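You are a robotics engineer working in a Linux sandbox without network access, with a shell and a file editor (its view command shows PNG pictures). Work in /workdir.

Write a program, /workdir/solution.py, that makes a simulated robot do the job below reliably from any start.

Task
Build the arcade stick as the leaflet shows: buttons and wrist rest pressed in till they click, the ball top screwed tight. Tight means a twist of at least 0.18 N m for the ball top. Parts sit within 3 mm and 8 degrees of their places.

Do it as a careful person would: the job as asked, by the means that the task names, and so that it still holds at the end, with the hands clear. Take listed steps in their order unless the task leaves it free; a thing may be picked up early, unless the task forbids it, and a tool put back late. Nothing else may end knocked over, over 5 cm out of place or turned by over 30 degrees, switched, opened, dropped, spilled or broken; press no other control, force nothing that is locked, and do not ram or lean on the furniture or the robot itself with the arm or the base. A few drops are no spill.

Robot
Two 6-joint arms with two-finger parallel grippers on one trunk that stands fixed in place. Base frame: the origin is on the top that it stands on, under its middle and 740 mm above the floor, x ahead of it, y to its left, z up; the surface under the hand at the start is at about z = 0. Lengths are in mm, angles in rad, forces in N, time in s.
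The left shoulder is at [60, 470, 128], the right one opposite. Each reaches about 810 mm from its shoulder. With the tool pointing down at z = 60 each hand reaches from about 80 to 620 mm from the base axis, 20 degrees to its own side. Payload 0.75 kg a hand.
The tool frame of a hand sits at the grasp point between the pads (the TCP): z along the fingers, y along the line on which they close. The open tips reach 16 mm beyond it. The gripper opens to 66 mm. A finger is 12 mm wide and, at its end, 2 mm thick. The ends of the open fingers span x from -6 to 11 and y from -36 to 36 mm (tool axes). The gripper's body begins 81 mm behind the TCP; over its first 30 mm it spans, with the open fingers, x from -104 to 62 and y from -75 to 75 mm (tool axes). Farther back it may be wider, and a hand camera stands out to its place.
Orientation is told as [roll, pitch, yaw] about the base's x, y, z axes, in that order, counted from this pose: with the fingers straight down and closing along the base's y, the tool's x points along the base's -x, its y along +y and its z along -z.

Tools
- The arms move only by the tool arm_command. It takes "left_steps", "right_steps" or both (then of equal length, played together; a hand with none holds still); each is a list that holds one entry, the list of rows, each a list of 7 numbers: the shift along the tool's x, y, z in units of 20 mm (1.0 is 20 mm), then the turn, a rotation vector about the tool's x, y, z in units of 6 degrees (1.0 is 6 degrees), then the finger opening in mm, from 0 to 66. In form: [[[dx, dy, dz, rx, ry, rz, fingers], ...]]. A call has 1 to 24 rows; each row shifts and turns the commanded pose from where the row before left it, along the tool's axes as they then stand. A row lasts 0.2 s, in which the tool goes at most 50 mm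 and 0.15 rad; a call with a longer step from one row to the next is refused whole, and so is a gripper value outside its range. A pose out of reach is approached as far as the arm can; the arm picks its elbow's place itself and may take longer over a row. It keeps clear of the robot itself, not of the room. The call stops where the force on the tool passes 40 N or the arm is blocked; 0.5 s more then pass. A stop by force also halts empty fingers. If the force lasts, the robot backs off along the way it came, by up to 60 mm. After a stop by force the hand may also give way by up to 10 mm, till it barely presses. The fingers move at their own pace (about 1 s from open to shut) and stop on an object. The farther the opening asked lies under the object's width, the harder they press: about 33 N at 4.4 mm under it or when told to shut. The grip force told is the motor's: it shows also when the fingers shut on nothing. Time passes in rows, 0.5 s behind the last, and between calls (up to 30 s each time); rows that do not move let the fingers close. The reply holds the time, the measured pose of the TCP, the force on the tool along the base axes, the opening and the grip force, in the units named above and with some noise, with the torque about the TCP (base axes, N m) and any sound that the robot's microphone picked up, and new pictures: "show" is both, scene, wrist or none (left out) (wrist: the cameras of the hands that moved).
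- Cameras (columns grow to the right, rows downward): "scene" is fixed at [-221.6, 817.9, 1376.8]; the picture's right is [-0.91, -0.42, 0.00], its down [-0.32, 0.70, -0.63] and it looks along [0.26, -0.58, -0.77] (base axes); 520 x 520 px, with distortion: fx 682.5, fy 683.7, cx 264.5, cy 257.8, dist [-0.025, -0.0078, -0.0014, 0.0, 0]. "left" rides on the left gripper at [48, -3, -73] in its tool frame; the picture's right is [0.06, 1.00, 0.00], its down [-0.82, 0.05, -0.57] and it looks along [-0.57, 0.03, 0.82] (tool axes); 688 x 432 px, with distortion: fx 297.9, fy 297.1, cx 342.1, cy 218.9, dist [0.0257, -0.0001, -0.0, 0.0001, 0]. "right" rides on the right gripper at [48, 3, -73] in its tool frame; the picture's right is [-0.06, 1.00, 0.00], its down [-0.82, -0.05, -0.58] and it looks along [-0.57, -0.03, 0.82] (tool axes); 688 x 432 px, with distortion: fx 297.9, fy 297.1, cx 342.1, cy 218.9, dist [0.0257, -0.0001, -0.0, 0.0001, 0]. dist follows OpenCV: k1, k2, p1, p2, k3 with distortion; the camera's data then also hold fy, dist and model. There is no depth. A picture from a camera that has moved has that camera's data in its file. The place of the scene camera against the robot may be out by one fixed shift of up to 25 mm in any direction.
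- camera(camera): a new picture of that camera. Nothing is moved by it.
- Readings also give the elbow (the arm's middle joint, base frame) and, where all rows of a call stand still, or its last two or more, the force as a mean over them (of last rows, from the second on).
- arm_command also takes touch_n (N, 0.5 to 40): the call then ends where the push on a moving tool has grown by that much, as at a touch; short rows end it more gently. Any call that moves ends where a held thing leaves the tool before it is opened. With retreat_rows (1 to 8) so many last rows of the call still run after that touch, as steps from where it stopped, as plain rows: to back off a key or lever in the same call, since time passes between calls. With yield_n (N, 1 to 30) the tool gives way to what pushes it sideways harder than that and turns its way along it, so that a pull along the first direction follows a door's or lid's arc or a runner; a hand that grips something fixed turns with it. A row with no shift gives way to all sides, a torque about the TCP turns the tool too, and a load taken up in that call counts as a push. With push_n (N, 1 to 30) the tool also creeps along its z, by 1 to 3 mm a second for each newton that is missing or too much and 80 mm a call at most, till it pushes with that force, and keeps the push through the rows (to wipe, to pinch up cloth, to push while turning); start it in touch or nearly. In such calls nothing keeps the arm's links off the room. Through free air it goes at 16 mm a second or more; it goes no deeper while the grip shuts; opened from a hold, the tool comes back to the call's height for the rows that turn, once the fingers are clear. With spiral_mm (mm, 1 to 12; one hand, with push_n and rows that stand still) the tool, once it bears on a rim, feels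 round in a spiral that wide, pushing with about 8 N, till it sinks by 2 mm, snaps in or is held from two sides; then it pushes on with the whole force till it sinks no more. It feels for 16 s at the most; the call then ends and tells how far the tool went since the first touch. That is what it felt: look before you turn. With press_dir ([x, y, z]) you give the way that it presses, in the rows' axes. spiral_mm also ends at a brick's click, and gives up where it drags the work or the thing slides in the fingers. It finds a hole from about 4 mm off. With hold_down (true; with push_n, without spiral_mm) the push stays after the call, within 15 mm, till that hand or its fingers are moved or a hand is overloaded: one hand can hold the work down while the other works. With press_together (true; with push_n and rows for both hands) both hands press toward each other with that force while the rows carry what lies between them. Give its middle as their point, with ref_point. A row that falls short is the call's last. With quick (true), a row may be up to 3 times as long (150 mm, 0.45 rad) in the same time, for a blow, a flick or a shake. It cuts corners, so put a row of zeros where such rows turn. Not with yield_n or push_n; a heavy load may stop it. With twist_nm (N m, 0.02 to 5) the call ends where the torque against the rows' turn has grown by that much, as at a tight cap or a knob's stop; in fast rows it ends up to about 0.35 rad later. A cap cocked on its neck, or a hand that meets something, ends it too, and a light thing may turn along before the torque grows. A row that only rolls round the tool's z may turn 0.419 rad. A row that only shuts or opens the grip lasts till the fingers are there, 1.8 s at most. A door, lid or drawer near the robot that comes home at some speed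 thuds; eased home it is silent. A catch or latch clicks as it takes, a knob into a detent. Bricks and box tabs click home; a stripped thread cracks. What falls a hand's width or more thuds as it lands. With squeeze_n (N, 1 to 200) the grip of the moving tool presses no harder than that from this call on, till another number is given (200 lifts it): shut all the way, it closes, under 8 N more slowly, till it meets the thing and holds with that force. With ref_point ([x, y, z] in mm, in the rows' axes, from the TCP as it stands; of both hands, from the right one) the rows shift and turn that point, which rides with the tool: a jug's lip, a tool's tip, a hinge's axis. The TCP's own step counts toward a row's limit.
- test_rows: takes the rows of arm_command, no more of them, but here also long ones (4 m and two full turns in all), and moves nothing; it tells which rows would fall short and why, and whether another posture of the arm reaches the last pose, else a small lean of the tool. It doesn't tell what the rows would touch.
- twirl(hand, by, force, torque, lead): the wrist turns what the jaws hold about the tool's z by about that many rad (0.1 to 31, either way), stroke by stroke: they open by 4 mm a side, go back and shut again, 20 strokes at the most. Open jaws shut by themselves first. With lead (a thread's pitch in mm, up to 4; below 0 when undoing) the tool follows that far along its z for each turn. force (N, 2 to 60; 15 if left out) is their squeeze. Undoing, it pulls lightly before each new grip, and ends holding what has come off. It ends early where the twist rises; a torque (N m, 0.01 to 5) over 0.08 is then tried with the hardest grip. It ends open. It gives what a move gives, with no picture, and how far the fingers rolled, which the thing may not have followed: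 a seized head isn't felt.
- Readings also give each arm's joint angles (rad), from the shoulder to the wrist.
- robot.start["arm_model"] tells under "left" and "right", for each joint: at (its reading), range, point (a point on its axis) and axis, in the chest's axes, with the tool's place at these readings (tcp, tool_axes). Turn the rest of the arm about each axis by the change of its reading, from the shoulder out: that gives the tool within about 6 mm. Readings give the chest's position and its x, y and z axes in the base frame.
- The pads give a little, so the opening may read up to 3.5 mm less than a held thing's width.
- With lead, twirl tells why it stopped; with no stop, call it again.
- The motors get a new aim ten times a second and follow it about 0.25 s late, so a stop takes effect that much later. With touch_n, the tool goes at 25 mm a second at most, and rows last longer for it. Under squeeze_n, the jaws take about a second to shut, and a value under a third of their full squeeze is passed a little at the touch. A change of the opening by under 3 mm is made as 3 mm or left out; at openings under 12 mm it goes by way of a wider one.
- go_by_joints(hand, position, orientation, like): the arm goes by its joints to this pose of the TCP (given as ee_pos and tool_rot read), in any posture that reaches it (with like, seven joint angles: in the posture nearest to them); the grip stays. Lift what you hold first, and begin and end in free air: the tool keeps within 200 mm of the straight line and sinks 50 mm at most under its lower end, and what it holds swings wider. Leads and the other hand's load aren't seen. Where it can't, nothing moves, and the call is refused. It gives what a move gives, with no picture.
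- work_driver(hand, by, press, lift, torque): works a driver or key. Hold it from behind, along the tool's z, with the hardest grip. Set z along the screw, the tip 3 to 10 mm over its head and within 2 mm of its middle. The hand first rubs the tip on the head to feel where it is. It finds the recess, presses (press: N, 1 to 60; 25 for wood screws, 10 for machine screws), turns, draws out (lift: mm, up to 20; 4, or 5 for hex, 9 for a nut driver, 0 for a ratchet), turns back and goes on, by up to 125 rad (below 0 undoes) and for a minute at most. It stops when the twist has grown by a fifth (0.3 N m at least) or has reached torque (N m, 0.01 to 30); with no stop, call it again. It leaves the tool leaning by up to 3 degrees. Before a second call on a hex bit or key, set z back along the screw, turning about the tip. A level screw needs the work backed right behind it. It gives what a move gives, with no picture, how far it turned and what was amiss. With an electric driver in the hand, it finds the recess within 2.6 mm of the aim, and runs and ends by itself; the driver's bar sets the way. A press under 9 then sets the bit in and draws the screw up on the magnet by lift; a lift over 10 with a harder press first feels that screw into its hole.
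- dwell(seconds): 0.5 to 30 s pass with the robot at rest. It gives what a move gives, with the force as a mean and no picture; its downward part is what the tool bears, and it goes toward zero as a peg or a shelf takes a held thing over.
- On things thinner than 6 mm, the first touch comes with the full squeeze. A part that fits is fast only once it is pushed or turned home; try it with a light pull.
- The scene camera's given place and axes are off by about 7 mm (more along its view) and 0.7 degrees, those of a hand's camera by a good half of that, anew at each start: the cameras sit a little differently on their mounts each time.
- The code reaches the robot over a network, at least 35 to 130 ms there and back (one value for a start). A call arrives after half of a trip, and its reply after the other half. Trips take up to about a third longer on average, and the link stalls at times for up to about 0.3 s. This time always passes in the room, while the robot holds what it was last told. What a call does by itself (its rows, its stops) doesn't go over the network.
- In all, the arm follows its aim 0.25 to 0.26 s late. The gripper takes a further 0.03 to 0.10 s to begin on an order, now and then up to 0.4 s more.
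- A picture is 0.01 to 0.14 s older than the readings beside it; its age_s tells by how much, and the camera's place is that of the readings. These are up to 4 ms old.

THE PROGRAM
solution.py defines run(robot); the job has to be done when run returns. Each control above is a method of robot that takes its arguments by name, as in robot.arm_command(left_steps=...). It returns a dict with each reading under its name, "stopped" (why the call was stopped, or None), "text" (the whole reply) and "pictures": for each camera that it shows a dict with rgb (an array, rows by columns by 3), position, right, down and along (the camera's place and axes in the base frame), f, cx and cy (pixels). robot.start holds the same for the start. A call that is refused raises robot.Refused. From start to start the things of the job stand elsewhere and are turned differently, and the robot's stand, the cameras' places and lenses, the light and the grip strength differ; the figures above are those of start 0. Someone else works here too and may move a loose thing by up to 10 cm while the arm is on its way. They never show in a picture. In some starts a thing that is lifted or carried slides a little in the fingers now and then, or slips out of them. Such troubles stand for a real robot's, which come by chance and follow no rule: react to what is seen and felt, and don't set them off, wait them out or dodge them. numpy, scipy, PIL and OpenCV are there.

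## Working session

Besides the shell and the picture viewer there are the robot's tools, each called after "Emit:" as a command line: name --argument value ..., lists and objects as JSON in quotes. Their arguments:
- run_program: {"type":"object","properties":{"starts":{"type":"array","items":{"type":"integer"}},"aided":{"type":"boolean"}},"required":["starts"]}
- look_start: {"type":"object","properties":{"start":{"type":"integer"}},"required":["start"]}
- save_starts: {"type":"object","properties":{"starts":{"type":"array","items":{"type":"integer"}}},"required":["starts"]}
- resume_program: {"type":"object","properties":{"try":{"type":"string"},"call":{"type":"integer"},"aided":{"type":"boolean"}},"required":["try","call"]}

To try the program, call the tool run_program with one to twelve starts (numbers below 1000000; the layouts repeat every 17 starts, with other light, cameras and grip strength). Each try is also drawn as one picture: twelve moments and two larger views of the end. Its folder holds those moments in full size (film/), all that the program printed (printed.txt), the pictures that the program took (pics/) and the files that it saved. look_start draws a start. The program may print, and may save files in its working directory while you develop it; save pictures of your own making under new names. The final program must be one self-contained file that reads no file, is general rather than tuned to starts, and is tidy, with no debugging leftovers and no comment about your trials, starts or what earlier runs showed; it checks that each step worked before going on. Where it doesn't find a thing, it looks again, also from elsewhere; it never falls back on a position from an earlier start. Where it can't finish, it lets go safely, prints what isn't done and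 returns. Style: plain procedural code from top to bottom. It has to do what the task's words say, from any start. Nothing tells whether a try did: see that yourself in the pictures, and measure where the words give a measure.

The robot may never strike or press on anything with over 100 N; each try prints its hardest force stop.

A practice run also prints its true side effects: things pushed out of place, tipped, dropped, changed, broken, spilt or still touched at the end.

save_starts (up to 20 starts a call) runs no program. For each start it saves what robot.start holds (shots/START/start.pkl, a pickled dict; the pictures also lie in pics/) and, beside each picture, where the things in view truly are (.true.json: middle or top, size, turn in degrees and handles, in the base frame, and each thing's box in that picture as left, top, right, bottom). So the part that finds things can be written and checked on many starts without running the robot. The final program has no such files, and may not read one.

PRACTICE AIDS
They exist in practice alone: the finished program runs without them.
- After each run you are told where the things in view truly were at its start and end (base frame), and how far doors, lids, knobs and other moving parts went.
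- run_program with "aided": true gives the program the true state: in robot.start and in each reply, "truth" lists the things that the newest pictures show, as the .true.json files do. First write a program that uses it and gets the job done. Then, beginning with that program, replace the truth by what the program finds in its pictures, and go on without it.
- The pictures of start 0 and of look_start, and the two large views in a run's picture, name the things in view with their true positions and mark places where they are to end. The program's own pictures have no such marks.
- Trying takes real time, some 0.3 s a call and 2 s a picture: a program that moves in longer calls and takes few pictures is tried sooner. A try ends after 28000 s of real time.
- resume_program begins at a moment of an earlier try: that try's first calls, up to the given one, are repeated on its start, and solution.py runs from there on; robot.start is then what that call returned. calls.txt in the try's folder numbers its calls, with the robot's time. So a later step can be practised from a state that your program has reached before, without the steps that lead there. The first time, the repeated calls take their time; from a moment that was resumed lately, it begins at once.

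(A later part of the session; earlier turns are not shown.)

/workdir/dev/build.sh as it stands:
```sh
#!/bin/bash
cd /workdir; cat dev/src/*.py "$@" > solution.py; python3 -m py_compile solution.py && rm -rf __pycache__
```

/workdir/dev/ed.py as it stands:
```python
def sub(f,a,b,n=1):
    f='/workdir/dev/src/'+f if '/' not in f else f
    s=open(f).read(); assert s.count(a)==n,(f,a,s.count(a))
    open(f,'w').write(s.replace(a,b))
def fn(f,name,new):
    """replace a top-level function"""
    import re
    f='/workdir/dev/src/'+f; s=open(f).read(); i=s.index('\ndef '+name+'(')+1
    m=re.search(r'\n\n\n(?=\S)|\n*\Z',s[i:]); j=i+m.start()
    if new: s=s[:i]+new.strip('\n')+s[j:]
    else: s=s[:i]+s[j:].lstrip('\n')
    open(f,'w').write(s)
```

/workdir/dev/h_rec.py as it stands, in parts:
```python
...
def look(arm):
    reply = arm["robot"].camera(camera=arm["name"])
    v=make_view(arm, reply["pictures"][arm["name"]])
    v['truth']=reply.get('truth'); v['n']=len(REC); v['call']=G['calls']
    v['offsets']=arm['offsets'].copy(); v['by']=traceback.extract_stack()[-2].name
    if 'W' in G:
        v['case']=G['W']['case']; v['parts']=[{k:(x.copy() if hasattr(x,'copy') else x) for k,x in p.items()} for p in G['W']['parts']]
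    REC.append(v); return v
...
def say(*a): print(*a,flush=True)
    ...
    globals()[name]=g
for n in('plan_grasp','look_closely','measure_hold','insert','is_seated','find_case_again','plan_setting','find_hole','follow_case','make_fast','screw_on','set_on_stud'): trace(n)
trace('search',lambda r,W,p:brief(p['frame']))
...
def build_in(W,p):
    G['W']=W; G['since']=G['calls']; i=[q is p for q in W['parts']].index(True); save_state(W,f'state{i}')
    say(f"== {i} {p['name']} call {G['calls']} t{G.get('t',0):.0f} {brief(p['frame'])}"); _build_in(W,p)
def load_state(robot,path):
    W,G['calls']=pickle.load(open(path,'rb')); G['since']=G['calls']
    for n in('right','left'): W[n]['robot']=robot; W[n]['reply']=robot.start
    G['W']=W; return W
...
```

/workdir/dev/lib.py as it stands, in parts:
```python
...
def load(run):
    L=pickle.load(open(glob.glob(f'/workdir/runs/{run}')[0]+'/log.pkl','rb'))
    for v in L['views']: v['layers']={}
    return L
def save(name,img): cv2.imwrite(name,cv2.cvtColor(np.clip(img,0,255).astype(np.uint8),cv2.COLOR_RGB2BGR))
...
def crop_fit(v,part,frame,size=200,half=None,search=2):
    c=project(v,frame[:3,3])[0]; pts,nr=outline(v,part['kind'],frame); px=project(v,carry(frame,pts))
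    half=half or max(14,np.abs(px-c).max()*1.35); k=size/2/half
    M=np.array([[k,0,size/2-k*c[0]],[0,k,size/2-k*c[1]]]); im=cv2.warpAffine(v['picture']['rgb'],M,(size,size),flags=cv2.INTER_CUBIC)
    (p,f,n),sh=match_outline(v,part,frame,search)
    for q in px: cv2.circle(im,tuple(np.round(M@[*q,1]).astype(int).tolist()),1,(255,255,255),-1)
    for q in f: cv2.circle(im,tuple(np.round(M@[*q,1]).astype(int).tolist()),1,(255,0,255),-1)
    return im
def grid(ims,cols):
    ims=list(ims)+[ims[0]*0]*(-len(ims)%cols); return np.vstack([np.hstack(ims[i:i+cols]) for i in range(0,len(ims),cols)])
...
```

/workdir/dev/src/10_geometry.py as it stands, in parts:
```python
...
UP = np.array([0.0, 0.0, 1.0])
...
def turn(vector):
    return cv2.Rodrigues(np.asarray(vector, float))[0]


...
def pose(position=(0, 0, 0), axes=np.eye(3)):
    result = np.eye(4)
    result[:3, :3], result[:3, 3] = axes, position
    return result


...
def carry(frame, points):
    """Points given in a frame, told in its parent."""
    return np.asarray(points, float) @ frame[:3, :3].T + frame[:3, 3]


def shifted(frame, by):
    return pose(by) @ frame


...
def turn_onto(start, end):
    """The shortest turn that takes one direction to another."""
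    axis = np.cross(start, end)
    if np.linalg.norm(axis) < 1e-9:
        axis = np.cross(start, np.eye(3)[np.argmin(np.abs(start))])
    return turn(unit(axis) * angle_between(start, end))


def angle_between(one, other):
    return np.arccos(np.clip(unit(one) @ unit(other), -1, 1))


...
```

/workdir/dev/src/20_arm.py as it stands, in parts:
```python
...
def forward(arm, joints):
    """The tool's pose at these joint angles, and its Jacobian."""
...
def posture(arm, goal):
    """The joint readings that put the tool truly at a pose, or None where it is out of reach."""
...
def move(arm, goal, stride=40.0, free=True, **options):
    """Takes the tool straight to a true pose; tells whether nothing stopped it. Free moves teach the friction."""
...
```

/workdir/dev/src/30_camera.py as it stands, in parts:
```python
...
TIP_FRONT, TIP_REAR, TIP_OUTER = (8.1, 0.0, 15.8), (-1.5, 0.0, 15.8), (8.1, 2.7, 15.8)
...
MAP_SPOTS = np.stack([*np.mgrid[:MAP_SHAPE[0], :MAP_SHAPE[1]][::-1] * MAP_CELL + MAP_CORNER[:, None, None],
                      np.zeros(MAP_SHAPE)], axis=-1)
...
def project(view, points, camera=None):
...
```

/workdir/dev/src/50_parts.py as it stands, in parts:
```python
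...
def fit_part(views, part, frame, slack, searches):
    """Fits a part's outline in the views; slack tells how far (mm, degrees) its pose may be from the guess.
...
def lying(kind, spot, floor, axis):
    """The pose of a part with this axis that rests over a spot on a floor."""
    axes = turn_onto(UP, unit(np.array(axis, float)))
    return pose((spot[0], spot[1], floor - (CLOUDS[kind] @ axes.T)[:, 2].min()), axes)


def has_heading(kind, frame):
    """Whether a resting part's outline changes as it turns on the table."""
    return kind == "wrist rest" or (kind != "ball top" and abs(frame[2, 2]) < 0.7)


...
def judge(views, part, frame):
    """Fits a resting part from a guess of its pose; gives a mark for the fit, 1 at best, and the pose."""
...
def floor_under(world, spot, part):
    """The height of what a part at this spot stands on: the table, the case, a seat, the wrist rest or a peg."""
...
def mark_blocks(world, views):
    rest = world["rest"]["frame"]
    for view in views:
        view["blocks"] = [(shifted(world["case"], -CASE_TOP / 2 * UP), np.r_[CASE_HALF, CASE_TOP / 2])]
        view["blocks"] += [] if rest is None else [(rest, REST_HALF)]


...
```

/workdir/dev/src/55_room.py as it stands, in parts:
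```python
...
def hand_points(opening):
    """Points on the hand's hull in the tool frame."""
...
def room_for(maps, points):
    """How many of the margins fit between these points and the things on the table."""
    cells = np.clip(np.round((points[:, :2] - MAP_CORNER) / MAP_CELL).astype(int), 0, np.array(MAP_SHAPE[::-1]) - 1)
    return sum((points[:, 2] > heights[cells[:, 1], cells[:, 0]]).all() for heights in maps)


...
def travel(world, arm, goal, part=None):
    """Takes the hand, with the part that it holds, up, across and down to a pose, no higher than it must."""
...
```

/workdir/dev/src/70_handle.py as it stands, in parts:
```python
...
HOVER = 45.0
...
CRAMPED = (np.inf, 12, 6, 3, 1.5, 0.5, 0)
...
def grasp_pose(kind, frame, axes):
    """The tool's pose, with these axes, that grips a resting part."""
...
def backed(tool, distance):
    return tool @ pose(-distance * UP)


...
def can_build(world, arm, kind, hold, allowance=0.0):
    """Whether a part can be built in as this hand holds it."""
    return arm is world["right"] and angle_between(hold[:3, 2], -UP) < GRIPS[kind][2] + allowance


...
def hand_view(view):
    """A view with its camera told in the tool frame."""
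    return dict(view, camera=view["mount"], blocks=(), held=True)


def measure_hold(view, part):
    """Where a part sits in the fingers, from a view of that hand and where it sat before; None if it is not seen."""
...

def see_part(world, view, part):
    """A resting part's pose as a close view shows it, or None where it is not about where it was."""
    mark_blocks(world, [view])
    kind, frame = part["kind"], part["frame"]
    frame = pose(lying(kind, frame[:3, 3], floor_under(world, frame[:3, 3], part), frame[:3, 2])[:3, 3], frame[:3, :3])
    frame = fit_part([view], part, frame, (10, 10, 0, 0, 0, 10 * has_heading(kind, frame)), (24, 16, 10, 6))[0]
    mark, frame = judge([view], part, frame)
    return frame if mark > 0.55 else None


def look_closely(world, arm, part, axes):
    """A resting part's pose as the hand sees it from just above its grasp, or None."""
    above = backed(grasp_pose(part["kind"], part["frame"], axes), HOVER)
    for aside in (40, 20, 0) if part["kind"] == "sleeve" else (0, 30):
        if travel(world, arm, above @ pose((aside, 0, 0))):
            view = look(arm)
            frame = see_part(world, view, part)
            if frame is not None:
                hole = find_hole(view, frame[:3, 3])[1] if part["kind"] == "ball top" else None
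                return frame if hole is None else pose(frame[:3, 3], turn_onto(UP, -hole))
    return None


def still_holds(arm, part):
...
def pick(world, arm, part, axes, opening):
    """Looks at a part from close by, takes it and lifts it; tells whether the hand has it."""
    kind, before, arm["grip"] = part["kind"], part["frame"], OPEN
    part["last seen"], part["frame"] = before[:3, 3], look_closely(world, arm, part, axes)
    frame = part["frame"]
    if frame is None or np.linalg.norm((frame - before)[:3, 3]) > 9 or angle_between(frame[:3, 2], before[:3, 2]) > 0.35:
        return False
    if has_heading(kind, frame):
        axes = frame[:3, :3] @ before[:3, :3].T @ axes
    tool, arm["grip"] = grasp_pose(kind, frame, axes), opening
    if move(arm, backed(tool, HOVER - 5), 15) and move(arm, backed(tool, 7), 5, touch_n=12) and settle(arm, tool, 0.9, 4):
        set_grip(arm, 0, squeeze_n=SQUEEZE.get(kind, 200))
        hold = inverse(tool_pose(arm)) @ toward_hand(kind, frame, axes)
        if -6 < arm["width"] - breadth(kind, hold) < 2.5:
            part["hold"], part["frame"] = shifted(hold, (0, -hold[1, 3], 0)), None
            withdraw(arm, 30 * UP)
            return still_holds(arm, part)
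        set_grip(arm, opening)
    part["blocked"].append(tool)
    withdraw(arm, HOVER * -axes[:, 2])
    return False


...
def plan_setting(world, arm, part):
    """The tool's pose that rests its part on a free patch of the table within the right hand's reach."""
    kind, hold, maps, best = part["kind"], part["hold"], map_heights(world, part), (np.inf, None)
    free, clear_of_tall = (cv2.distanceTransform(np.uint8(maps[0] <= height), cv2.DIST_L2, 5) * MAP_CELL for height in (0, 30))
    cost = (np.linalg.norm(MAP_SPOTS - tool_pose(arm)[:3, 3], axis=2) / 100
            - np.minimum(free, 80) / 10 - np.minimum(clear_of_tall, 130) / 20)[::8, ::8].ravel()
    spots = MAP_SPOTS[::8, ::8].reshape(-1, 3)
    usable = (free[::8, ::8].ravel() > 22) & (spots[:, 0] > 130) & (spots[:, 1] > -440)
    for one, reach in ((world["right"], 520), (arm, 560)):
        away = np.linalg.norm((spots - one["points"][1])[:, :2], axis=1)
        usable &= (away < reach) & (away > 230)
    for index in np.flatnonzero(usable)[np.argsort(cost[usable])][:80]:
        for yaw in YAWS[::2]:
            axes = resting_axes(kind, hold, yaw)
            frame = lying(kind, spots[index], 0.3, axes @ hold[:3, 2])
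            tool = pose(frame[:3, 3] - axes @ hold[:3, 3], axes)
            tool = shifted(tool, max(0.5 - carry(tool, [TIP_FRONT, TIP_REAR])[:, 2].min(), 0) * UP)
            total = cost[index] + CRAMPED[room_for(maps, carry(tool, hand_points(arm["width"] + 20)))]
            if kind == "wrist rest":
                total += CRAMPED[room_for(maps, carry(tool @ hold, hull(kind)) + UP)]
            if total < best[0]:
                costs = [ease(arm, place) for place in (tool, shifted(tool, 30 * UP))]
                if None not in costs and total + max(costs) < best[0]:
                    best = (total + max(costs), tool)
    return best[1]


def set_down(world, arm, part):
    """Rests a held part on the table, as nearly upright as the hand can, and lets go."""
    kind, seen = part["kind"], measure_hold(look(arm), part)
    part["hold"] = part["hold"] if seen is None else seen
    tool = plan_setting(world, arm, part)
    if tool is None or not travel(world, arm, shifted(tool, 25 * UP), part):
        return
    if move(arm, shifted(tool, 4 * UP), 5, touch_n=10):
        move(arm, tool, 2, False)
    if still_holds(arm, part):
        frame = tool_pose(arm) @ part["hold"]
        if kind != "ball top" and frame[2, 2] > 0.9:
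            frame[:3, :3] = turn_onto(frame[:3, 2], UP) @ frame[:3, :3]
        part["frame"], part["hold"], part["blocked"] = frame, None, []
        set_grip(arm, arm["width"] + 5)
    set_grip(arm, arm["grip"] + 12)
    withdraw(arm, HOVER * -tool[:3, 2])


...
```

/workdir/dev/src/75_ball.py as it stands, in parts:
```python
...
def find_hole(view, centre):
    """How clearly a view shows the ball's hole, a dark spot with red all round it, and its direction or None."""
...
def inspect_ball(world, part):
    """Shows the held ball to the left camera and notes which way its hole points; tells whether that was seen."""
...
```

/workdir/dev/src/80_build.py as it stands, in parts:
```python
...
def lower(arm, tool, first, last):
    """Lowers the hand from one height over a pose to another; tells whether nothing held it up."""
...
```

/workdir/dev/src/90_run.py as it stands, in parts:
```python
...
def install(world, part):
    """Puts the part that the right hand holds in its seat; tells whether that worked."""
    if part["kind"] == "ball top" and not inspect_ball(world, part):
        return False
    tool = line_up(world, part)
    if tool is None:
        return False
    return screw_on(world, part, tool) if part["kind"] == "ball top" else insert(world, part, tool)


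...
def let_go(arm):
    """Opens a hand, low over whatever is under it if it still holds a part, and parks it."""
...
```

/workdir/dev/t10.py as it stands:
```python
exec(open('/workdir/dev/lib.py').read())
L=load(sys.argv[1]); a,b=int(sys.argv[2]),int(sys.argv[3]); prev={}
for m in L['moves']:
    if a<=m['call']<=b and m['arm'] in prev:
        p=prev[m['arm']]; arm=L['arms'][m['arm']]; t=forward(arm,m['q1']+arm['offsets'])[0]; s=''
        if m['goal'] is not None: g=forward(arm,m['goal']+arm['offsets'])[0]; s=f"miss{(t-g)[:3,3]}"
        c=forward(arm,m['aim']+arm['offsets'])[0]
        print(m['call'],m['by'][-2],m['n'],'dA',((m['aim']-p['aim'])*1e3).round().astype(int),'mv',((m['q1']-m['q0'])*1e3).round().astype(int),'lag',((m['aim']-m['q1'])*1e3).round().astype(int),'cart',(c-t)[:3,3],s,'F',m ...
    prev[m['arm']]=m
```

```bash
cd /workdir; cat > /tmp/e.py <<'E'
exec(open('/workdir/dev/ed.py').read())
fn('70_handle.py','see_part','''
def see_part(world, view, part):
    """A resting part's pose as a close view shows it, or None where it is not about where it was."""
    mark_blocks(world, [view])
    kind, before = part["kind"], part["frame"]
    frame = pose(lying(kind, before[:3, 3], floor_under(world, before[:3, 3], part), before[:3, 2])[:3, 3], before[:3, :3])
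    frame = fit_part([view], part, frame, (10, 10, 0, 0, 0, 10 * has_heading(kind, frame)), (24, 16, 10, 6))[0]
    mark, frame = judge([view], part, frame)
    return frame if mark > (0.3 if np.linalg.norm((frame - before)[:2, 3]) < 3 else 0.55) else None


def ball_turn(view, before, frame):
    """The ball's axes from the hole that a view shows, or else from how far it has rolled off its side."""
    hole = find_hole(view, frame[:3, 3])[1]
    if hole is not None:
        return turn_onto(UP, -hole)
    return turn(np.cross(UP, (frame - before)[:3, 3]) / 17 * (before[2, 2] < 0.95)) @ before[:3, :3]
''')
fn('70_handle.py','look_closely','''
def look_closely(world, arm, part, axes):
    """A resting part's pose as the hand sees it from just above its grasp, or None."""
    tool = grasp_pose(part["kind"], part["frame"], axes)
    for aside in (40, 20, 0) if part["kind"] == "sleeve" and part["frame"][2, 2] > 0.7 else (0, 30):
        if travel(world, arm, backed(tool, HOVER) @ pose((aside, 0, 0))):
            view = look(arm)
            frame = see_part(world, view, part)
            if frame is not None:
                return pose(frame[:3, 3], ball_turn(view, part["frame"], frame)) if part["kind"] == "ball top" else frame
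    part["blocked"].append(tool)
    return None
''')
sub('70_handle.py','''    tool, arm["grip"] = grasp_pose(kind, frame, axes), opening
    if move''','''    tool, arm["grip"] = grasp_pose(kind, frame, axes), opening
    if posture(arm, tool) is None:
        return False
    if move''')
sub('70_handle.py','''            tool = shifted(tool, max(0.5 - carry(tool, [TIP_FRONT, TIP_REAR])[:, 2].min(), 0) * UP)
            total = cost[index] + CRAMPED[room_for(maps, carry(tool, hand_points(arm["width"] + 20)))]
''','''            tool = shifted(tool, max(0.5 - carry(tool, hand[hand[:, 2] > 0])[:, 2].min(), 0) * UP)
            total = cost[index] + CRAMPED[room_for(maps, carry(tool, hand))]
''')
sub('70_handle.py','''    spots = MAP_SPOTS[::8, ::8].reshape(-1, 3)
''','''    spots, hand = MAP_SPOTS[::8, ::8].reshape(-1, 3), hand_points(arm["width"] + 20)
''')
sub('70_handle.py','''    if move(arm, shifted(tool, 4 * UP), 5, touch_n=10):
        move(arm, tool, 2, False)
''','''    if move(arm, shifted(tool, 5 * UP), 5, touch_n=10):
        lower(arm, tool, 2.5, 0.0)
''')
sub('90_run.py','''    if part["kind"] == "ball top" and not inspect_ball(world, part):
        return False
''','''    if part["kind"] == "ball top":
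        if not (inspect_ball(world, part) and can_build(world, world["right"], "ball top", part["hold"], 0.06)):
            return False
''')
E
python3 /tmp/e.py
cat > dev/res.sh <<'E'
#!/bin/bash
# res.sh RUN i : build a hook that resumes RUN at part i
cd /workdir
cat > dev/h_y.py <<P
def experiment(robot):
    W=load_state(robot,'/workdir/runs/$1/state$2.pkl')
    try:
        for part in W['parts'][$2:${3:-12}]:
            build_in(W,part); part["built"], part["frame"] = True, None
    except Unfinished as e: say('Stopped',e)
    for arm in (W['right'],W['left']): let_go(arm)
P
dev/build.sh dev/h_rec.py dev/h_y.py; grep "^== $2 " runs/$1/printed.txt
E
chmod +x dev/res.sh; dev/res.sh 028_start8 9
```

```text
== 9 sleeve call 387 t569 None
```

Emit:
resume_program --try "028_start8" --call 387 --aided true

```text
start 8: the program ran to its end; ended at 1280 s after 458 calls; force stops 0; side effects: none; picture: runs/029_start8/film.png
truly, at the start (base frame, mm): arcade stick case middle [283.0, -156.0, 44.0], turned 5.0 degrees; lever sleeve middle [431.0, -198.0, 6.0], turned -84.0 degrees; dust disc middle [307.0, -327.0, 28.0], turned -81.0 degrees; arcade button middle [103.0, -26.0, 12.0], turned -15.0 degrees; arcade button middle [565.0, 109.0, 12.0], turned -149.0 degrees; arcade button middle [207.0, 47.0, 12.0], turned -103.0 degrees; arcade button middle [140.0, 42.0, 12.0], turned -113.0 degrees; arcade button middle [118.0, 154.0, 12.0], turned -46.0 degrees; arcade button middle [290.0, 47.0, 12.0], turned -84.0 degrees; menu button middle [330.0, 106.0, 12.0], turned -51.0 degrees; menu button middle [446.0, 35.0, 12.0], turned 71.0 degrees; wrist rest middle [457.0, -150.0, 8.0], turned -87.0 degrees; ball top middle [385.0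, -401.0, 16.0], turned 93.0 degrees; twin-fan graphics card middle [446.0, 317.0, 62.0], turned -90.0 degrees; peg holder middle [307.0, -327.0, 17.0], turned -81.0 degrees; thumb nut middle [371.0, 318.0, 29.0], turned -90.0 degrees
truly, at the end (base frame, mm): arcade stick case middle [277.0, -163.0, 44.0], turned 8.0 degrees; lever sleeve middle [199.0, -166.0, 63.0], turned -8.0 degrees; dust disc middle [199.0, -166.0, 51.0], turned -63.0 degrees; arcade button middle [294.0, -144.0, 46.0], turned 30.0 degrees; arcade button middle [363.0, -158.0, 46.0], turned 173.0 degrees; arcade button middle [362.0, -120.0, 46.0], turned 23.0 degrees; arcade button middle [294.0, -183.0, 46.0], turned -126.0 degrees; arcade button middle [326.0, -164.0, 46.0], turned 19.0 degrees; arcade button middle [326.0, -125.0, 46.0], turned -50.0 degrees; menu button middle [222.0, -103.0, 46.0], turned -93.0 degrees; menu button middle [259.0, -98.0, 46.0], turned 87.0 degrees; wrist rest middle [286.0, -228.0, 54.0], turned 8.0 degrees; ball top middle [198.0, -166.0, 98.0], turned 104.0 degrees; memory bar middle [285.0, 405.0, 31.0], turned -90.0 degrees; thumb nut middle [277.0, 318.0, 29.0], turned -90.0 degrees; thumb nut middle [230.0, 318.0, 29.0], turned -90.0 degrees
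[ 231.9 -166.8  104. ] F[1.1 0.  2.4]
 685/v47 twist True 0.05 q6 -1.59 T 0.04 w0.0 [ 232.3 -167.   103.9] F[ 2.5 -0.9  1.2]
 686/v47 twist True 0.05 q6 -1.54 T 0.00 w0.0 [ 232.6 -167.3  103.9] F[ 1.8 -0.9  0.6]
 687/v47 twist True 0.05 q6 -1.49 T 0.00 w0.0 [ 232.7 -167.4  103.9] F[ 1.6 -0.3  1.2]
 688/v47 twist True 0.05 q6 -1.44 T 0.01 w0.0 [ 233.  -167.2  104. ] F[ 1.6 -0.9  1. ]
 689/v47 twist True 0.05 q6 -1.39 T -0.01 w0.0 [ 233.1 -167.2  104. ] F[ 2.9 -0.9  1.6]
 690/v47 twist True 0.05 q6 -1.34 T 0.01 w0.0 [ 233.1 -167.2  104. ] F[ 2.3 -0.9  0.1]
 691/v47 twist True 0.05 q6 -1.29 T 0.04 w0.0 [ 233.1 -167.2  104. ] F[ 1.5 -0.7  0.5]
 693/v47 twist True -1.31 q6 -2.58 T -0.01 w45.8 [ 229.8 -165.4  104.2] F[ 1.7  0.6 -0.1]
   ! 699 arm_command stopped in row 3 (right hand): the held thing left the tool; the commanded pose is now the measured one
 699/v47 twist False 4.70 q6 -2.02 T -0.02 w0.0 [ 228.2 -164.8  104.9] F[-0.1  1.1 -0.5]
 700/v47 twist True 0.05 q6 -1.99 T 0.04 w0.0 [ 228.5 -164.9  104.9] F[1.2 1.2 1.1]
 701/v47 twist True 0.05 q6 -1.94 T 0.00 w0.0 [ 228.7 -164.9  104.9] F[0.6 0.5 2.6]
 702/v47 twist True 0.05 q6 -1.89 T 0.04 w0.0 [ 229.  -165.1  104.9] F[0.9 0.8 2.2]
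 703/v47 twist True 0.05 q6 -1.84 T 0.05 w0.0 [ 229.4 -165.3  104.7] F[1.  0.  1.8]
 704/v47 twist True 0.05 q6 -1.79 T 0.04 w0.0 [ 229.7 -165.5  104.7] F[1.  0.3 0.7]
 705/v47 twist True 0.05 q6 -1.74 T 0.03 w0.0 [ 229.8 -165.3  104.7] F[ 1.7 -0.4  0. ]
 706/v47 twist True 0.05 q6 -1.69 T 0.04 w0.0 [ 230.1 -165.5  104.7] F[ 2.9 -0.6  0.3]
 707/v47 twist True 0.05 q6 -1.64 T 0.04 w0.0 [ 230.5 -166.2  104.8] F[2.1 0.2 0.9]
 708/v47 twist True 0.05 q6 -1.60 T 0.00 w0.0 [ 230.8 -166.4  104.8] F[ 1.4 -1.2  1.9]
 709/v47 twist True 0.05 q6 -1.54 T 0.03 w0.0 [ 231.  -166.5  104.8] F[ 1.8 -1.1 -0.8]
 710/v47 twist True 0.05 q6 -1.49 T 0.02 w0.0 [ 231.2 -166.5  104.9] F[ 1.7 -1.  -0.2]
 711/v47 twist True 0.05 q6 -1.45 T 0.02 w0.0 [ 231.3 -166.5  104.8] F[1.7 0.  1. ]
 712/v47 twist True 0.05 q6 -1.39 T 0.05 w0.0 [ 231.3 -166.5  104.7] F[ 1.7 -0.9  0.9]
 713/v47 twist True 0.05 q6 -1.35 T 0.04 w0.0 [ 231.4 -166.6  104.7] F[ 0.9 -0.3  1.8]
 715/v47 twist True -1.26 q6 -2.58 T -0.00 w46.0 [ 228.7 -164.8  105.1] F[ 0.5 -0.8  0.1]
 721/v47 screw_on False
 726/v49 follow_case False
 746/v58 follow_case True
 763/v66 follow_case True
 785/v76 follow_case True
 801/v83 follow_case True
 819/v91 follow_case True
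 839/v99 follow_case True
Stopped the ball top was not found
end 845 1280.0 344
```

```bash
cd /workdir; grep -v "twist True 0.05" runs/029_start8/printed.txt | cut -c1-200 | head -120
```

```text
== 9 sleeve call 387 t0 None
 407/v8 follow_case True
 427/v16 follow_case False
 449/v26 follow_case True
 449/v26 search [ 439.8 -205.5   13.5]z[0.0, 0.0, 1.0]
 449/v26 plan_grasp right [0. 9. 0.] 33.00
 456/v28 look_closely [ 438.8 -205.9   13.2]z[0.0, 0.0, 1.0]
 462/v28 pick False w33.0 None
 462/v28 plan_grasp right [   0.  -26. -180.] 27.00
 462/v28 travel FAILED right [ 496.  -205.9   53.7]z[-0.43, -0.0, -0.9]
 462/v28 travel FAILED right [ 478.  -205.9   62.4]z[-0.43, -0.0, -0.9]
 466/v29 look_closely None
 466/v29 pick False w66.0 None
 471/v31 follow_case False
 471/v31 search [ 436.3 -200.9    6.6]z[1.0, 0.02, 0.0]
 471/v31 plan_grasp right [   0.   -9. -179.] 33.00
 475/v32 look_closely [ 436.4 -201.2    6.6]z[1.0, 0.04, 0.0]
 480/v32 pick True w12.0 [-3.5  0.  11.4]z[0.99, 0.0, -0.15]
 481/v33 measure_hold None
 481/v33 plan_setting [210.   18.8  17.5]z[0.0, 0.15, -0.99]
 487/v33 lower True [ 0.4 -0.2  0.8 -0.1  0.  -0.1] F[ 0.5 -1.8  7.1]
 490/v33 plan_grasp left [  0. -34. -90.] 33.00
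 494/v34 look_closely [209.9  25.4   5.9]z[0.0, -1.0, 0.0]
 499/v34 pick True w12.0 [ 0.3  0.  15.8]z[0.82, 0.0, -0.57]
 500/v35 measure_hold [-0.3  0.  15.8]z[0.82, 0.0, -0.57]
 500/v35 plan_setting [219.1  29.3  26.5]z[-0.59, -0.34, -0.73]
 504/v35 lower True [-0.5  0.6  0.4 -0.2  0.   0.1] F[0.7 1.8 1.2]
 507/v35 plan_grasp right [ 0.  0. 75.] 32.99
 511/v36 look_closely [212.8  27.   13.4]z[0.0, 0.0, 1.0]
 518/v36 pick True w12.0 [ 3.2  0.  16. ]z[0.0, 0.0, -1.0]
 521/v37 measure_hold [ 3.3  0.1 15.7]z[-0.02, 0.0, -1.0]
 521/v37 see_case [-0.1  0.1  0.1] [0.1 0.3 0.1]
 543/v37 lower True [ 0.1  0.2  3.9 -0.1 -0.   0.1] F[1.3 1.1 2.2]
 545/v37 insert True
 547/v38 see_case [ 0.1 -0.1  0.1] [0.1 0.2 0.1]
 547/v38 is_seated True
 547/v38 make_fast True
== 10 dust disc call 547 t832 [ 310.6 -331.8   27.9]z[0.0, 0.0, 1.0]
 547/v38 plan_grasp right [ 0.  0. 30.] 58.00
 549/v39 look_closely [ 310.5 -331.8   28.1]z[0.0, 0.0, 1.0]
 554/v39 pick True w34.6 [ 2.6  0.  10. ]z[0.01, -0.0, -1.0]
 557/v40 measure_hold [ 2.9 -0.  10. ]z[0.01, -0.0, -1.0]
 557/v40 see_case [-0.  -0.2  0.2] [0.1 0.2 0.1]
 579/v40 lower True [-0.   0.   8.2 -0.  -0.   0.1] F[ 0.7 -0.1  1.3]
 581/v40 insert True
 583/v41 see_case [-0.   0.1  0.2] [0.2 0.3 0.1]
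 583/v41 is_seated True
 583/v41 make_fast True
== 11 ball top call 583 t877 [ 386.6 -407.7   15.1]z[0.0, 0.0, 1.0]
 583/v41 plan_grasp right [ 0.  0. 15.] 53.82
 585/v42 find_hole 0.00 None
 585/v42 look_closely [ 385.8 -408.    17.2]z[0.0, 0.0, 1.0]
 590/v42 pick True w32.8 [0.1 0.  6.2]z[-0.0, 0.0, -1.0]
 593/v43 measure_hold [0.6 0.  5.4]z[-0.0, 0.0, -1.0]
 593/v43 find_hole 0.00 None
 595/v44 find_hole 1.380259 [ 0.4  0.7 -0.5]
 597/v45 find_hole 1.5278552 [ 0.4  0.7 -0.5]
 600/v46 find_hole 1.6044154 [ 0.4  0.7 -0.5]
 601/v46 inspect_ball True [0.6 0.  5.4]z[-0.0, 0.0, -1.0]
 603/v47 measure_hold [0.7 0.  5.2]z[-0.0, 0.0, -1.0]
 603/v47 see_case [-0.1  0.   0.1] [0.2 0.2 0. ]
 612/v47 lower False [-0.1  0.1 12.6  0.1 -0.1  0.1] F[-0.5 -2.3 14.4]
 621/v47 lower False [ 0.4  0.1 11.2  0.2 -0.2 -0.3] F[1.  0.2 5.2]
 622/v47 feel_for_seat [ 211.3 -159.3  105.3] F[ 2.2 -0.5  9.2] w32.8 the right tool went since the first touch: [-0.7, -2.0, -1.7]
 622/v47 set_on_stud True
 624/v47 twist True 4.70 q6 2.06 T 0.07 w32.8 [ 209.9 -160.3  104.1] F[ 1.2 13.2  5.1]
 626/v47 twist True -4.67 q6 -2.59 T -0.04 w46.3 [ 214.9 -168.2  101. ] F[-0.4  3.3 -0.9]
   ! 632 arm_command stopped in row 3 (right hand): the torque grew by the amount asked; the commanded pose is now the measured one
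 632/v47 twist False 4.70 q6 -2.16 T -0.09 w27.3 [ 221.5 -164.7  105.9] F[ 1.9  3.6 -6.1]
   ! 643 arm_command stopped in row 2 (right hand): the held thing left the tool; the commanded pose is now the measured one
 643/v47 twist False 0.05 q6 -1.63 T -0.01 w0.0 [ 230.3 -172.6  105.7] F[ 0.4  0.6 -0.1]
 648/v47 twist True -1.12 q6 -2.57 T -0.24 w46.8 [ 233.8 -171.2  106.1] F[ 3.5  6.  -3. ]
   ! 655 arm_command stopped in row 3 (right hand): the torque grew by the amount asked; the commanded pose is now the measured one
 655/v47 twist False 4.70 q6 -2.21 T -0.09 w26.0 [ 221.1 -166.   104.4] F[ 2.1  4.5 -2.5]
   ! 662 arm_command stopped in row 2 (right hand): the held thing left the tool; the commanded pose is now the measured one
 662/v47 twist False 0.05 q6 -1.88 T 0.04 w0.0 [ 230.1 -171.   104.4] F[0.7 0.6 0.7]
 671/v47 twist True -1.06 q6 -2.58 T -0.15 w46.0 [ 231.3 -170.3  104.4] F[ 1.5  2.9 -2.3]
   ! 677 arm_command stopped in row 3 (right hand): the held thing left the tool; the commanded pose is now the measured one
 677/v47 twist False 4.70 q6 -1.97 T 0.02 w0.0 [ 229.9 -165.4  104.2] F[0.7 0.4 0.9]
 693/v47 twist True -1.31 q6 -2.58 T -0.01 w45.8 [ 229.8 -165.4  104.2] F[ 1.7  0.6 -0.1]
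   ! 699 arm_command stopped in row 3 (right hand): the held thing left the tool; the commanded pose is now the measured one
 699/v47 twist False 4.70 q6 -2.02 T -0.02 w0.0 [ 228.2 -164.8  104.9] F[-0.1  1.1 -0.5]
 715/v47 twist True -1.26 q6 -2.58 T -0.00 w46.0 [ 228.7 -164.8  105.1] F[ 0.5 -0.8  0.1]
 721/v47 screw_on False
 726/v49 follow_case False
 746/v58 follow_case True
 763/v66 follow_case True
 785/v76 follow_case True
 801/v83 follow_case True
 819/v91 follow_case True
 839/v99 follow_case True
Stopped the ball top was not found
end 845 1280.0 344
```

View /workdir/runs/029_start8/film.png

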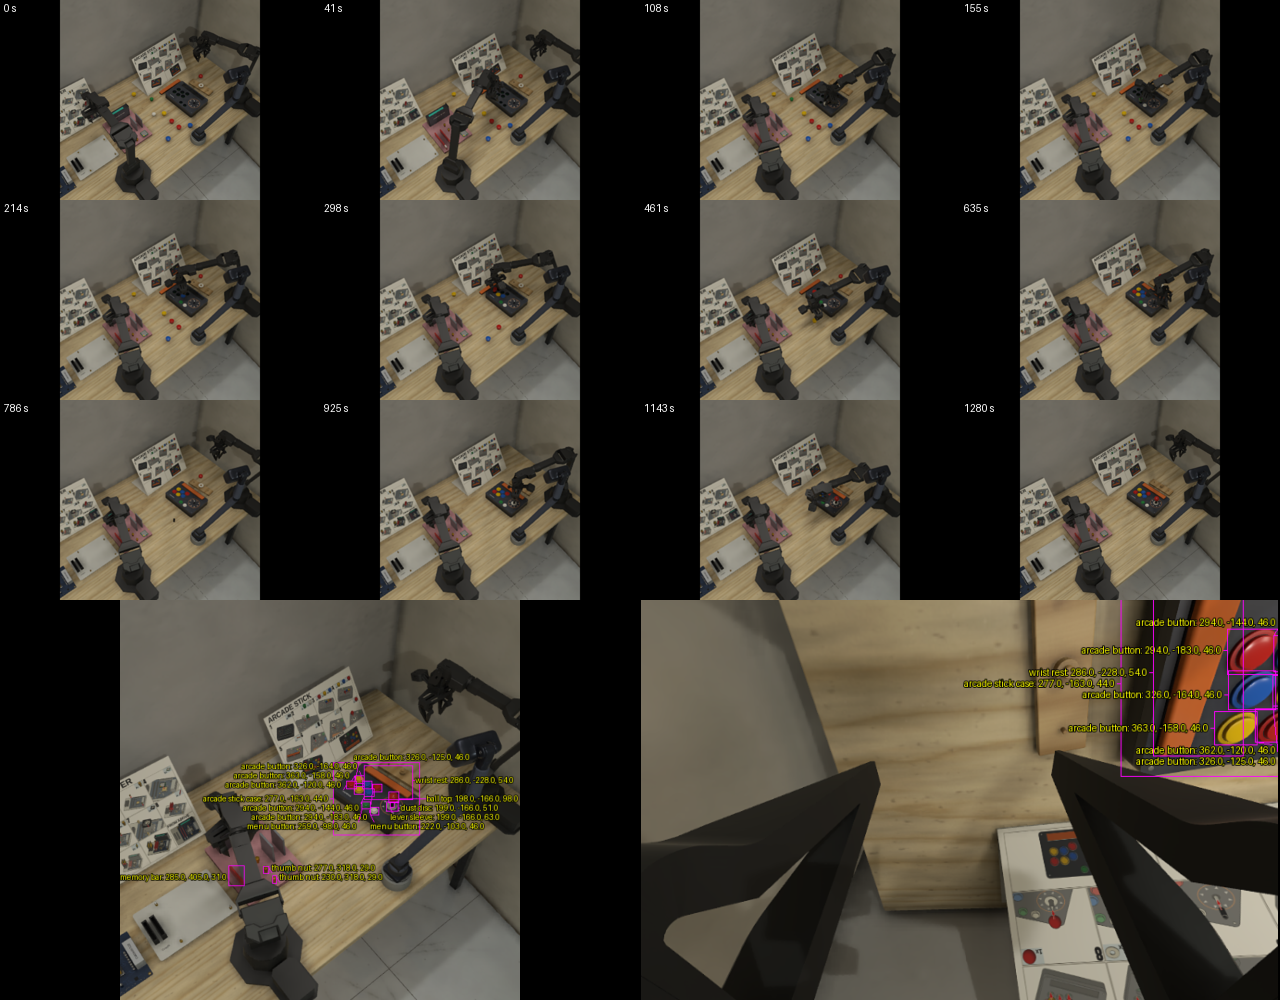

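```bash
cd /workdir; python3 dev/t10.py 029_start8 603 634; sed -n 615,630p runs/029_start8/calls.txt | cut -c1-250; cat > /tmp/m.py <<'E'
exec(open('/workdir/dev/lib.py').read())
for r in ('029_start8','028_start5','024_start2','024_start7'):
    L=load(r); vs=L['views']
    for i,v in enumerate(vs):
        if v['by']=='inspect_ball' and v['arm']['name']=='right':
            part=v['parts'][11]; part=dict(part,hold=measure_hold(v,part)); print(r,i,'pick',v['parts'][11]['hold'][:3,3],'seen',part['hold'][:3,3])
            hv=hand_view(v); b0=fit_part([hv],part,part['hold'],(15,15,15,0,0,0),(5,3,2))[0]; print(' free',b0[:3,3])
            obs=[]
            for w in vs[i+1:i+4]:
                m=[m for m in L['moves'] if m['call']<=w['call'] and m['arm']=='right'][-1]
                tool=forward(L['arms']['right'],m['q1']+v['offsets'])[0]
                ball,c=fit_part([w],part,tool@part['hold'],(15,15,15,0,0,0),(28,18,10,6,3,2)); obs.append((w,tool,project(w,ball[:3,3])))
                print('  ',c,ball[:3,3]-(tool@part['hold'])[:3,3],np.degrees(angle_between(w['camera'][:3,3]-ball[:3,3],tool[:3,2])))
            def err(p): return np.r_[np.concatenate([(project(w,carry(t,p[:3])+p[3:])-px)[0] for w,t,px in obs]),(project(hv,p[:3])-project(hv,b0[:3,3]))[0],p[3:]/30]
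            s=least_squares(err,np.r_[part['hold'][:3,3],0,0,0]); print(' joint',s.x.round(2).tolist(),s.fun.round(2).tolist())
E
python3 /tmp/m.py
```

```text
605 set_on_stud 25 dA [   -8    17    16    -6   -15 -3250] mv [   -2    20    10    -8    -5 -3242] lag [ -7  -1  -8   1   1 -10] cart [3.1 1.1 2.6] miss[-1.9 -0.5 -0.1] F [0.  0.8 0.8]
606 settle 2 dA [ -5  11  15   3 -23  -9] mv [ -2   7  17   1 -27  -5] lag [-10   3 -11   3   5 -14] cart [3.8 0.9 2. ] miss[-1.5 -0.8 -0.3] F [-0.6  0.9  0.1]
607 settle 2 dA [ -3   4 -16   1   4  -4] mv [ -8   9  -9   2   7 -10] lag [ -6  -3 -17   2   2  -8] cart [3.9 3.7 5.7] miss[ 1.1 -0.6 -0.9] F [-1.8 -3.3 -1.2]
608 settle 2 dA [ 11 -24   0  -3   1  13] mv [  7 -10  -1   0   1   5] lag [ -2 -17 -16  -1   3   0] cart [ 2.8  3.8 10.4] miss[-0.9  0.8  2.8] F [ 1.5  1.3 -0.7]
609 settle 2 dA [-4 19 15 -1 -6 -1] mv [ 0  0  7 -1 -7  0] lag [-5  2 -9 -1  4 -1] cart [2.5 0.8 1.6] miss[-1.1 -0.1  0.6] F [0.4 2.1 1.4]
610 settle 2 dA [-3  2  0  1 -4  1] mv [ 1  1  1  0 -3  4] lag [ -8   3 -10   0   2  -5] cart [3.7 1.1 1.8] miss[-1.2  0.1 -0.2] F [ 0.4 -0.8  1.6]
611 lower 3 dA [-3  6  5  0 -4 -4] mv [-3  5  1  0 -2  1] lag [-9  4 -6  0  0 -9] cart [3.5 0.4 0.4] miss[-0.4 -0.4  0.2] F [-0.1  0.5  6.8]
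612 lower 3 dA [  7   4   5   0 -10  -5] mv [ 0 -1  1  0 -5 -6] lag [-2  9 -3  1 -5 -8] cart [ 1.2  1.3 -2.3] miss[-0.1  0.1  2.6] F [-0.5 -2.3 14.4]
613 set_on_stud 4 dA [  0   0 -30   0  30   0] mv [ 2  4 -7 -1 14  0] lag [ -4   5 -26   1  11  -8] cart [3.5 4.8 5.5] miss[-0.9 -0.3 -2.8] F [-1.8 -3.  -1.3]
614 settle 2 dA [ 10 -10  -3   1 -14  15] mv [ 9  1 -9  0  0 10] lag [ -3  -7 -20   3  -4  -3] cart [3.6 5.9 7.9] miss[-0.7  1.3  1.4] F [-0.9 -2.  -1.8]
615 settle 2 dA [-4  0 19  1 -4  0] mv [ 0  0  9  1 -9  1] lag [-7 -6 -9  2  2 -4] cart [3.  1.6 4.8] miss[-1.3  0.5 -0.9] F [2.  2.8 1.1]
616 settle 2 dA [-4  0  0 -1  1 -2] mv [-5 -1  1  0 -3  2] lag [ -6  -6 -11   2   6  -8] cart [2.5 1.4 5. ] miss[ 0.5 -0.1 -1.1] F [1.  2.2 1.3]
617 settle 2 dA [ 7  0  0  0  1 -4] mv [ 3 -2  2  0  4  0] lag [ -2  -4 -13   2   3 -13] cart [1.7 2.9 4.9] miss[-1.  -0.8 -1. ] F [-0.5 -1.8 -1.1]
618 settle 2 dA [ -3   5 -14   0   6  -4] mv [  0   1  -3   2   2 -13] lag [ -5  -1 -23  -1   7  -4] cart [4.3 4.4 6.9] miss[-1.2  0.  -0.6] F [-1.7 -2.9 -0.8]
619 settle 2 dA [-2 -5 -3 -2  2 11] mv [-2  0 -3 -5  3 17] lag [ -5  -5 -23   2   6 -10] cart [4.  4.8 8.4] miss[ 0.3 -0.4  0.2] F [-0.2 -1.9 -1.2]
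620 lower 5 dA [  3   8  22   3 -14  -9] mv [  0   0  10   3 -16 -13] lag [ -2   2 -11   1   8  -6] cart [1.3 1.3 2.2] miss[-0.2 -0.  -0. ] F [0.9 3.1 1.5]
621 lower 2 dA [ 0  7  0  0 -7  7] mv [ 0  2 -1 -2  0 10] lag [-2  7 -9  3  1 -9] cart [1.3 2.3 0.2] miss[0.4 0.1 2. ] F [1.  0.2 5.2]
622 feel_for_seat 2 dA [0 0 0 0 0 0] mv [ -7 -10  29  10 -38 -30] lag [  5  17 -38  -7  39  21] cart [1.4 4.  4.7]  F [ 2.2 -0.5  9.2]
624 g 35 dA [  -8  -16   40    8  -42 4675] mv [  -2   -3    8    9   -5 4679] lag [-1  4 -7 -8  2 18] cart [2.4 0.7 0.5]  F [ 1.2 13.2  5.1]
625 screw_on 3 dA [0 0 0 0 0 0] mv [-22   1   7 -16  18  15] lag [ 21   3 -14   8 -16   2] cart [-4.3 10.7  2.8]  F [0.5 4.  0.7]
626 g 20 dA [    0     0     0    -1     0 -4672] mv [    5     0     2     4    -9 -4667] lag [ 17   3 -16   2  -7  -3] cart [-2.5  8.7  3.5]  F [-0.4  3.3 -0.9]
627 withdraw 6 dA [-17 -56 -56  -1  97  -1] mv [-17 -42 -47  -2 105  -9] lag [ 16 -12 -25   3 -16   5] cart [-0.4 12.2 11.3] miss[ 2.6 -7.8  2.3] F [-0.3  0.3 -1. ]
629 settle 6 dA [ 26  73  23  -7 -63  -2] mv [ 41  63   2  -5 -81   6] lag [ 2 -1 -3 -1 -1  0] cart [0.1 1.4 1.3] miss[0.7 0.2 1. ] F [-0.6  0.8  1.3]
630 settle 2 dA [ 2 -4  3  1 -3  2] mv [ 3  0  1  0 -1  1] lag [ 1 -6 -1  0 -3  1] cart [0.  1.1 2.2] miss[-0.2  0.5  0.7] F [-1.   0.4  0.8]
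631 screw_on 3 dA [0 0 0 0 0 0] mv [-14   0   0 -13   1   0] lag [16 -6 -1 13 -4  1] cart [-6.5  4.7  2.3]  F [ 2.7 -1.6  5.3]
632 g 20 dA [   0    1    1    1   -2 4699] mv [-15  -5   6   0   2 435] lag [  30    0   -6   15   -8 4265] cart [-9.9  9.   1.6]  F [ 1.9  3.6 -6.1]
633 g 2 dA [  -30     0     6   -15     8 -4215] mv [-1  1 -1  0  2 32] lag [ 1 -1  1  0 -2 18] cart [-0.1  0.3 -0. ]  F [ 2.  -1.  -2.3]
634 g 2 dA [ 0  0  0  0  0 50] mv [-1  1  0  0  2 40] lag [ 2 -1  1  0 -4 28] cart [-0.3  0.8  0.2]  F [ 0.3 -2.1 -2.3]
615 936.5 s arm_command
616 937.5 s arm_command
617 938.5 s arm_command
618 939.5 s arm_command
619 940.5 s arm_command
620 942.0 s arm_command
621 943.0 s arm_command
622 960.4 s arm_command
623 967.4 s arm_command
624 970.2 s arm_command
625 971.6 s arm_command
626 976.2 s arm_command
627 978.0 s arm_command
628 978.8 s go_by_joints
629 980.6 s arm_command
630 981.6 s arm_command
029_start8 43 pick [0.1 0.  6.2] seen [0.6 0.  5.4]
 free [0.8 0.  5. ]
   [[48 48]] [4.  7.7 0.9] 29.79313620299436
   [[42 48]] [ 4.2  6.7 -0.7] 30.985079299427458
   [[42 48]] [ 2.5  9.1 -0.8] 31.91307360796141
 joint [-0.97, -0.07, 7.82, -1.56, -1.61, 1.36] [-0.52, 0.0, 0.26, -0.2, 0.26, 0.2, -0.23, 0.01, -0.05, -0.05, 0.05]
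028_start5 64 pick [-0.2  0.   6.1] seen [-0.1  0.   5.2]
 free [0.7 0.1 3.4]
   [[46 48]] [ 6.4  5.4 -0.7] 30.387148415676037
   [[42 48]] [ 5.7  4.4 -1.8] 30.967643873101558
   [[42 48]] [ 4.5  6.  -2. ] 34.123381867069206
 joint [-1.0, -0.26, 6.33, 7.55, 9.36, -1.05] [-0.75, 0.05, 0.39, -0.3, 0.36, 0.25, -0.38, -0.02, 0.25, 0.31, -0.04]
024_start2 62 pick [0.  0.  6.5] seen [ 0.3 -0.1  5.6]
 free [ 0.5 -0.2  5.2]
   [[48 48]] [0.4 6.6 0.3] 30.170190845656553
   [[42 48]] [ 0.4  5.7 -1.6] 30.856825388608165
   [[42 48]] [-1.7  7.6 -2. ] 31.636367553514656
 joint [-1.18, -0.22, 7.79, 0.92, 9.07, -0.14] [-0.82, -0.26, 0.59, -0.25, 0.24, 0.52, -0.33, 0.01, 0.03, 0.3, -0.0]
024_start7 84 pick [-0.3  0.   5.8] seen [0.2 0.1 5.6]
 free [0.3 0.1 5.5]
   [[48 48]] [ 4.6  7.1 -1.2] 32.194957186313715
   [[42 48]] [ 4.1  6.3 -2.9] 34.12759215425435
   [[42 48]] [ 2.7  7.6 -2.5] 33.687977070806916
 joint [-0.89, -0.2, 7.42, 4.53, 8.59, -1.25] [-0.65, -0.11, 0.45, 0.01, 0.2, 0.11, -0.45, -0.03, 0.15, 0.29, -0.04]
```

```bash
cd /workdir; python3 - <<'E'
import json,glob
for f in sorted(glob.glob('shots/0/pics/*.true.json'))[:1]+sorted(glob.glob('shots/5/pics/*.true.json'))[-1:]+sorted(glob.glob('shots/2/pics/*.true.json'))[-1:]:
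    d=json.load(open(f)); d=d if isinstance(d,list) else d.get('things',d)
    for t in d:
        if 'ball' in t['name'] or 'sleeve' in t['name'] or 'disc' in t['name']: print(f,t)
E
cat > /tmp/m.py <<'E'
exec(open('/workdir/dev/lib.py').read())
ims=[]
for r in ('029_start8','024_start2'):
    L=load(r); vs=L['views']
    for i,v in enumerate(vs):
        if v['by']=='inspect_ball' and v['arm']['name']=='right':
            part=v['parts'][11]; part=dict(part,hold=measure_hold(v,part))
            hv=hand_view(v); ims.append(crop_fit(hv,part,part['hold'],340))
            for w in vs[i+1:i+4]:
                m=[m for m in L['moves'] if m['call']<=w['call'] and m['arm']=='right'][-1]
                tool=forward(L['arms']['right'],m['q1']+v['offsets'])[0]
                ball,c=fit_part([w],part,tool@part['hold'],(15,15,15,0,0,0),(28,18,10,6,3,2)); ims.append(crop_fit(w,part,ball,340))
save('/tmp/a.png',grid(ims,4))
E
python3 /tmp/m.py
```

```text
shots/0/pics/000_left.true.json {'name': 'lever sleeve', 'centre': [217.0, -345.0, 13.0], 'size': [13.0, 13.0, 27.0], 'yaw': -124.0, 'tilt': 0, 'foot_top_z': [0.0, 27.0]}
shots/0/pics/000_left.true.json {'name': 'dust disc', 'centre': [227.0, -411.0, 28.0], 'size': [38.0, 38.0, 2.0], 'yaw': -95.0, 'tilt': 0, 'foot_top_z': [27.0, 29.0]}
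shots/0/pics/000_left.true.json {'name': 'ball top', 'centre': [341.0, -110.0, 16.0], 'size': [34.0, 34.0, 33.0], 'yaw': 38.0, 'tilt': 0, 'foot_top_z': [0.0, 33.0], 'box': [97, 31, 153, 82]}
shots/5/pics/000_scene.true.json {'name': 'lever sleeve', 'centre': [450.0, -146.0, 13.0], 'size': [13.0, 13.0, 27.0], 'yaw': 126.0, 'tilt': 0, 'foot_top_z': [0.0, 27.0], 'box': [234, 161, 242, 173]}
shots/5/pics/000_scene.true.json {'name': 'dust disc', 'centre': [291.0, -387.0, 28.0], 'size': [38.0, 38.0, 2.0], 'yaw': -93.0, 'tilt': 0, 'foot_top_z': [27.0, 29.0], 'box': [371, 171, 391, 188]}
shots/5/pics/000_scene.true.json {'name': 'ball top', 'centre': [337.0, -478.0, 17.0], 'size': [34.0, 34.0, 33.0], 'yaw': -13.0, 'tilt': 145, 'foot_top_z': [-10.0, 44.0], 'box': [398, 138, 415, 156]}
shots/2/pics/000_scene.true.json {'name': 'lever sleeve', 'centre': [193.0, -248.0, 13.0], 'size': [13.0, 13.0, 27.0], 'yaw': 47.0, 'tilt': 0, 'foot_top_z': [0.0, 27.0], 'box': [351, 279, 361, 295]}
shots/2/pics/000_scene.true.json {'name': 'dust disc', 'centre': [324.0, -351.0, 28.0], 'size': [38.0, 38.0, 2.0], 'yaw': -91.0, 'tilt': 0, 'foot_top_z': [27.0, 29.0], 'box': [313, 196, 336, 213]}
shots/2/pics/000_scene.true.json {'name': 'ball top', 'centre': [439.0, -202.0, 17.0], 'size': [34.0, 34.0, 33.0], 'yaw': -34.0, 'tilt': 69, 'foot_top_z': [-8.0, 42.0], 'box': [205, 220, 225, 239]}
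```

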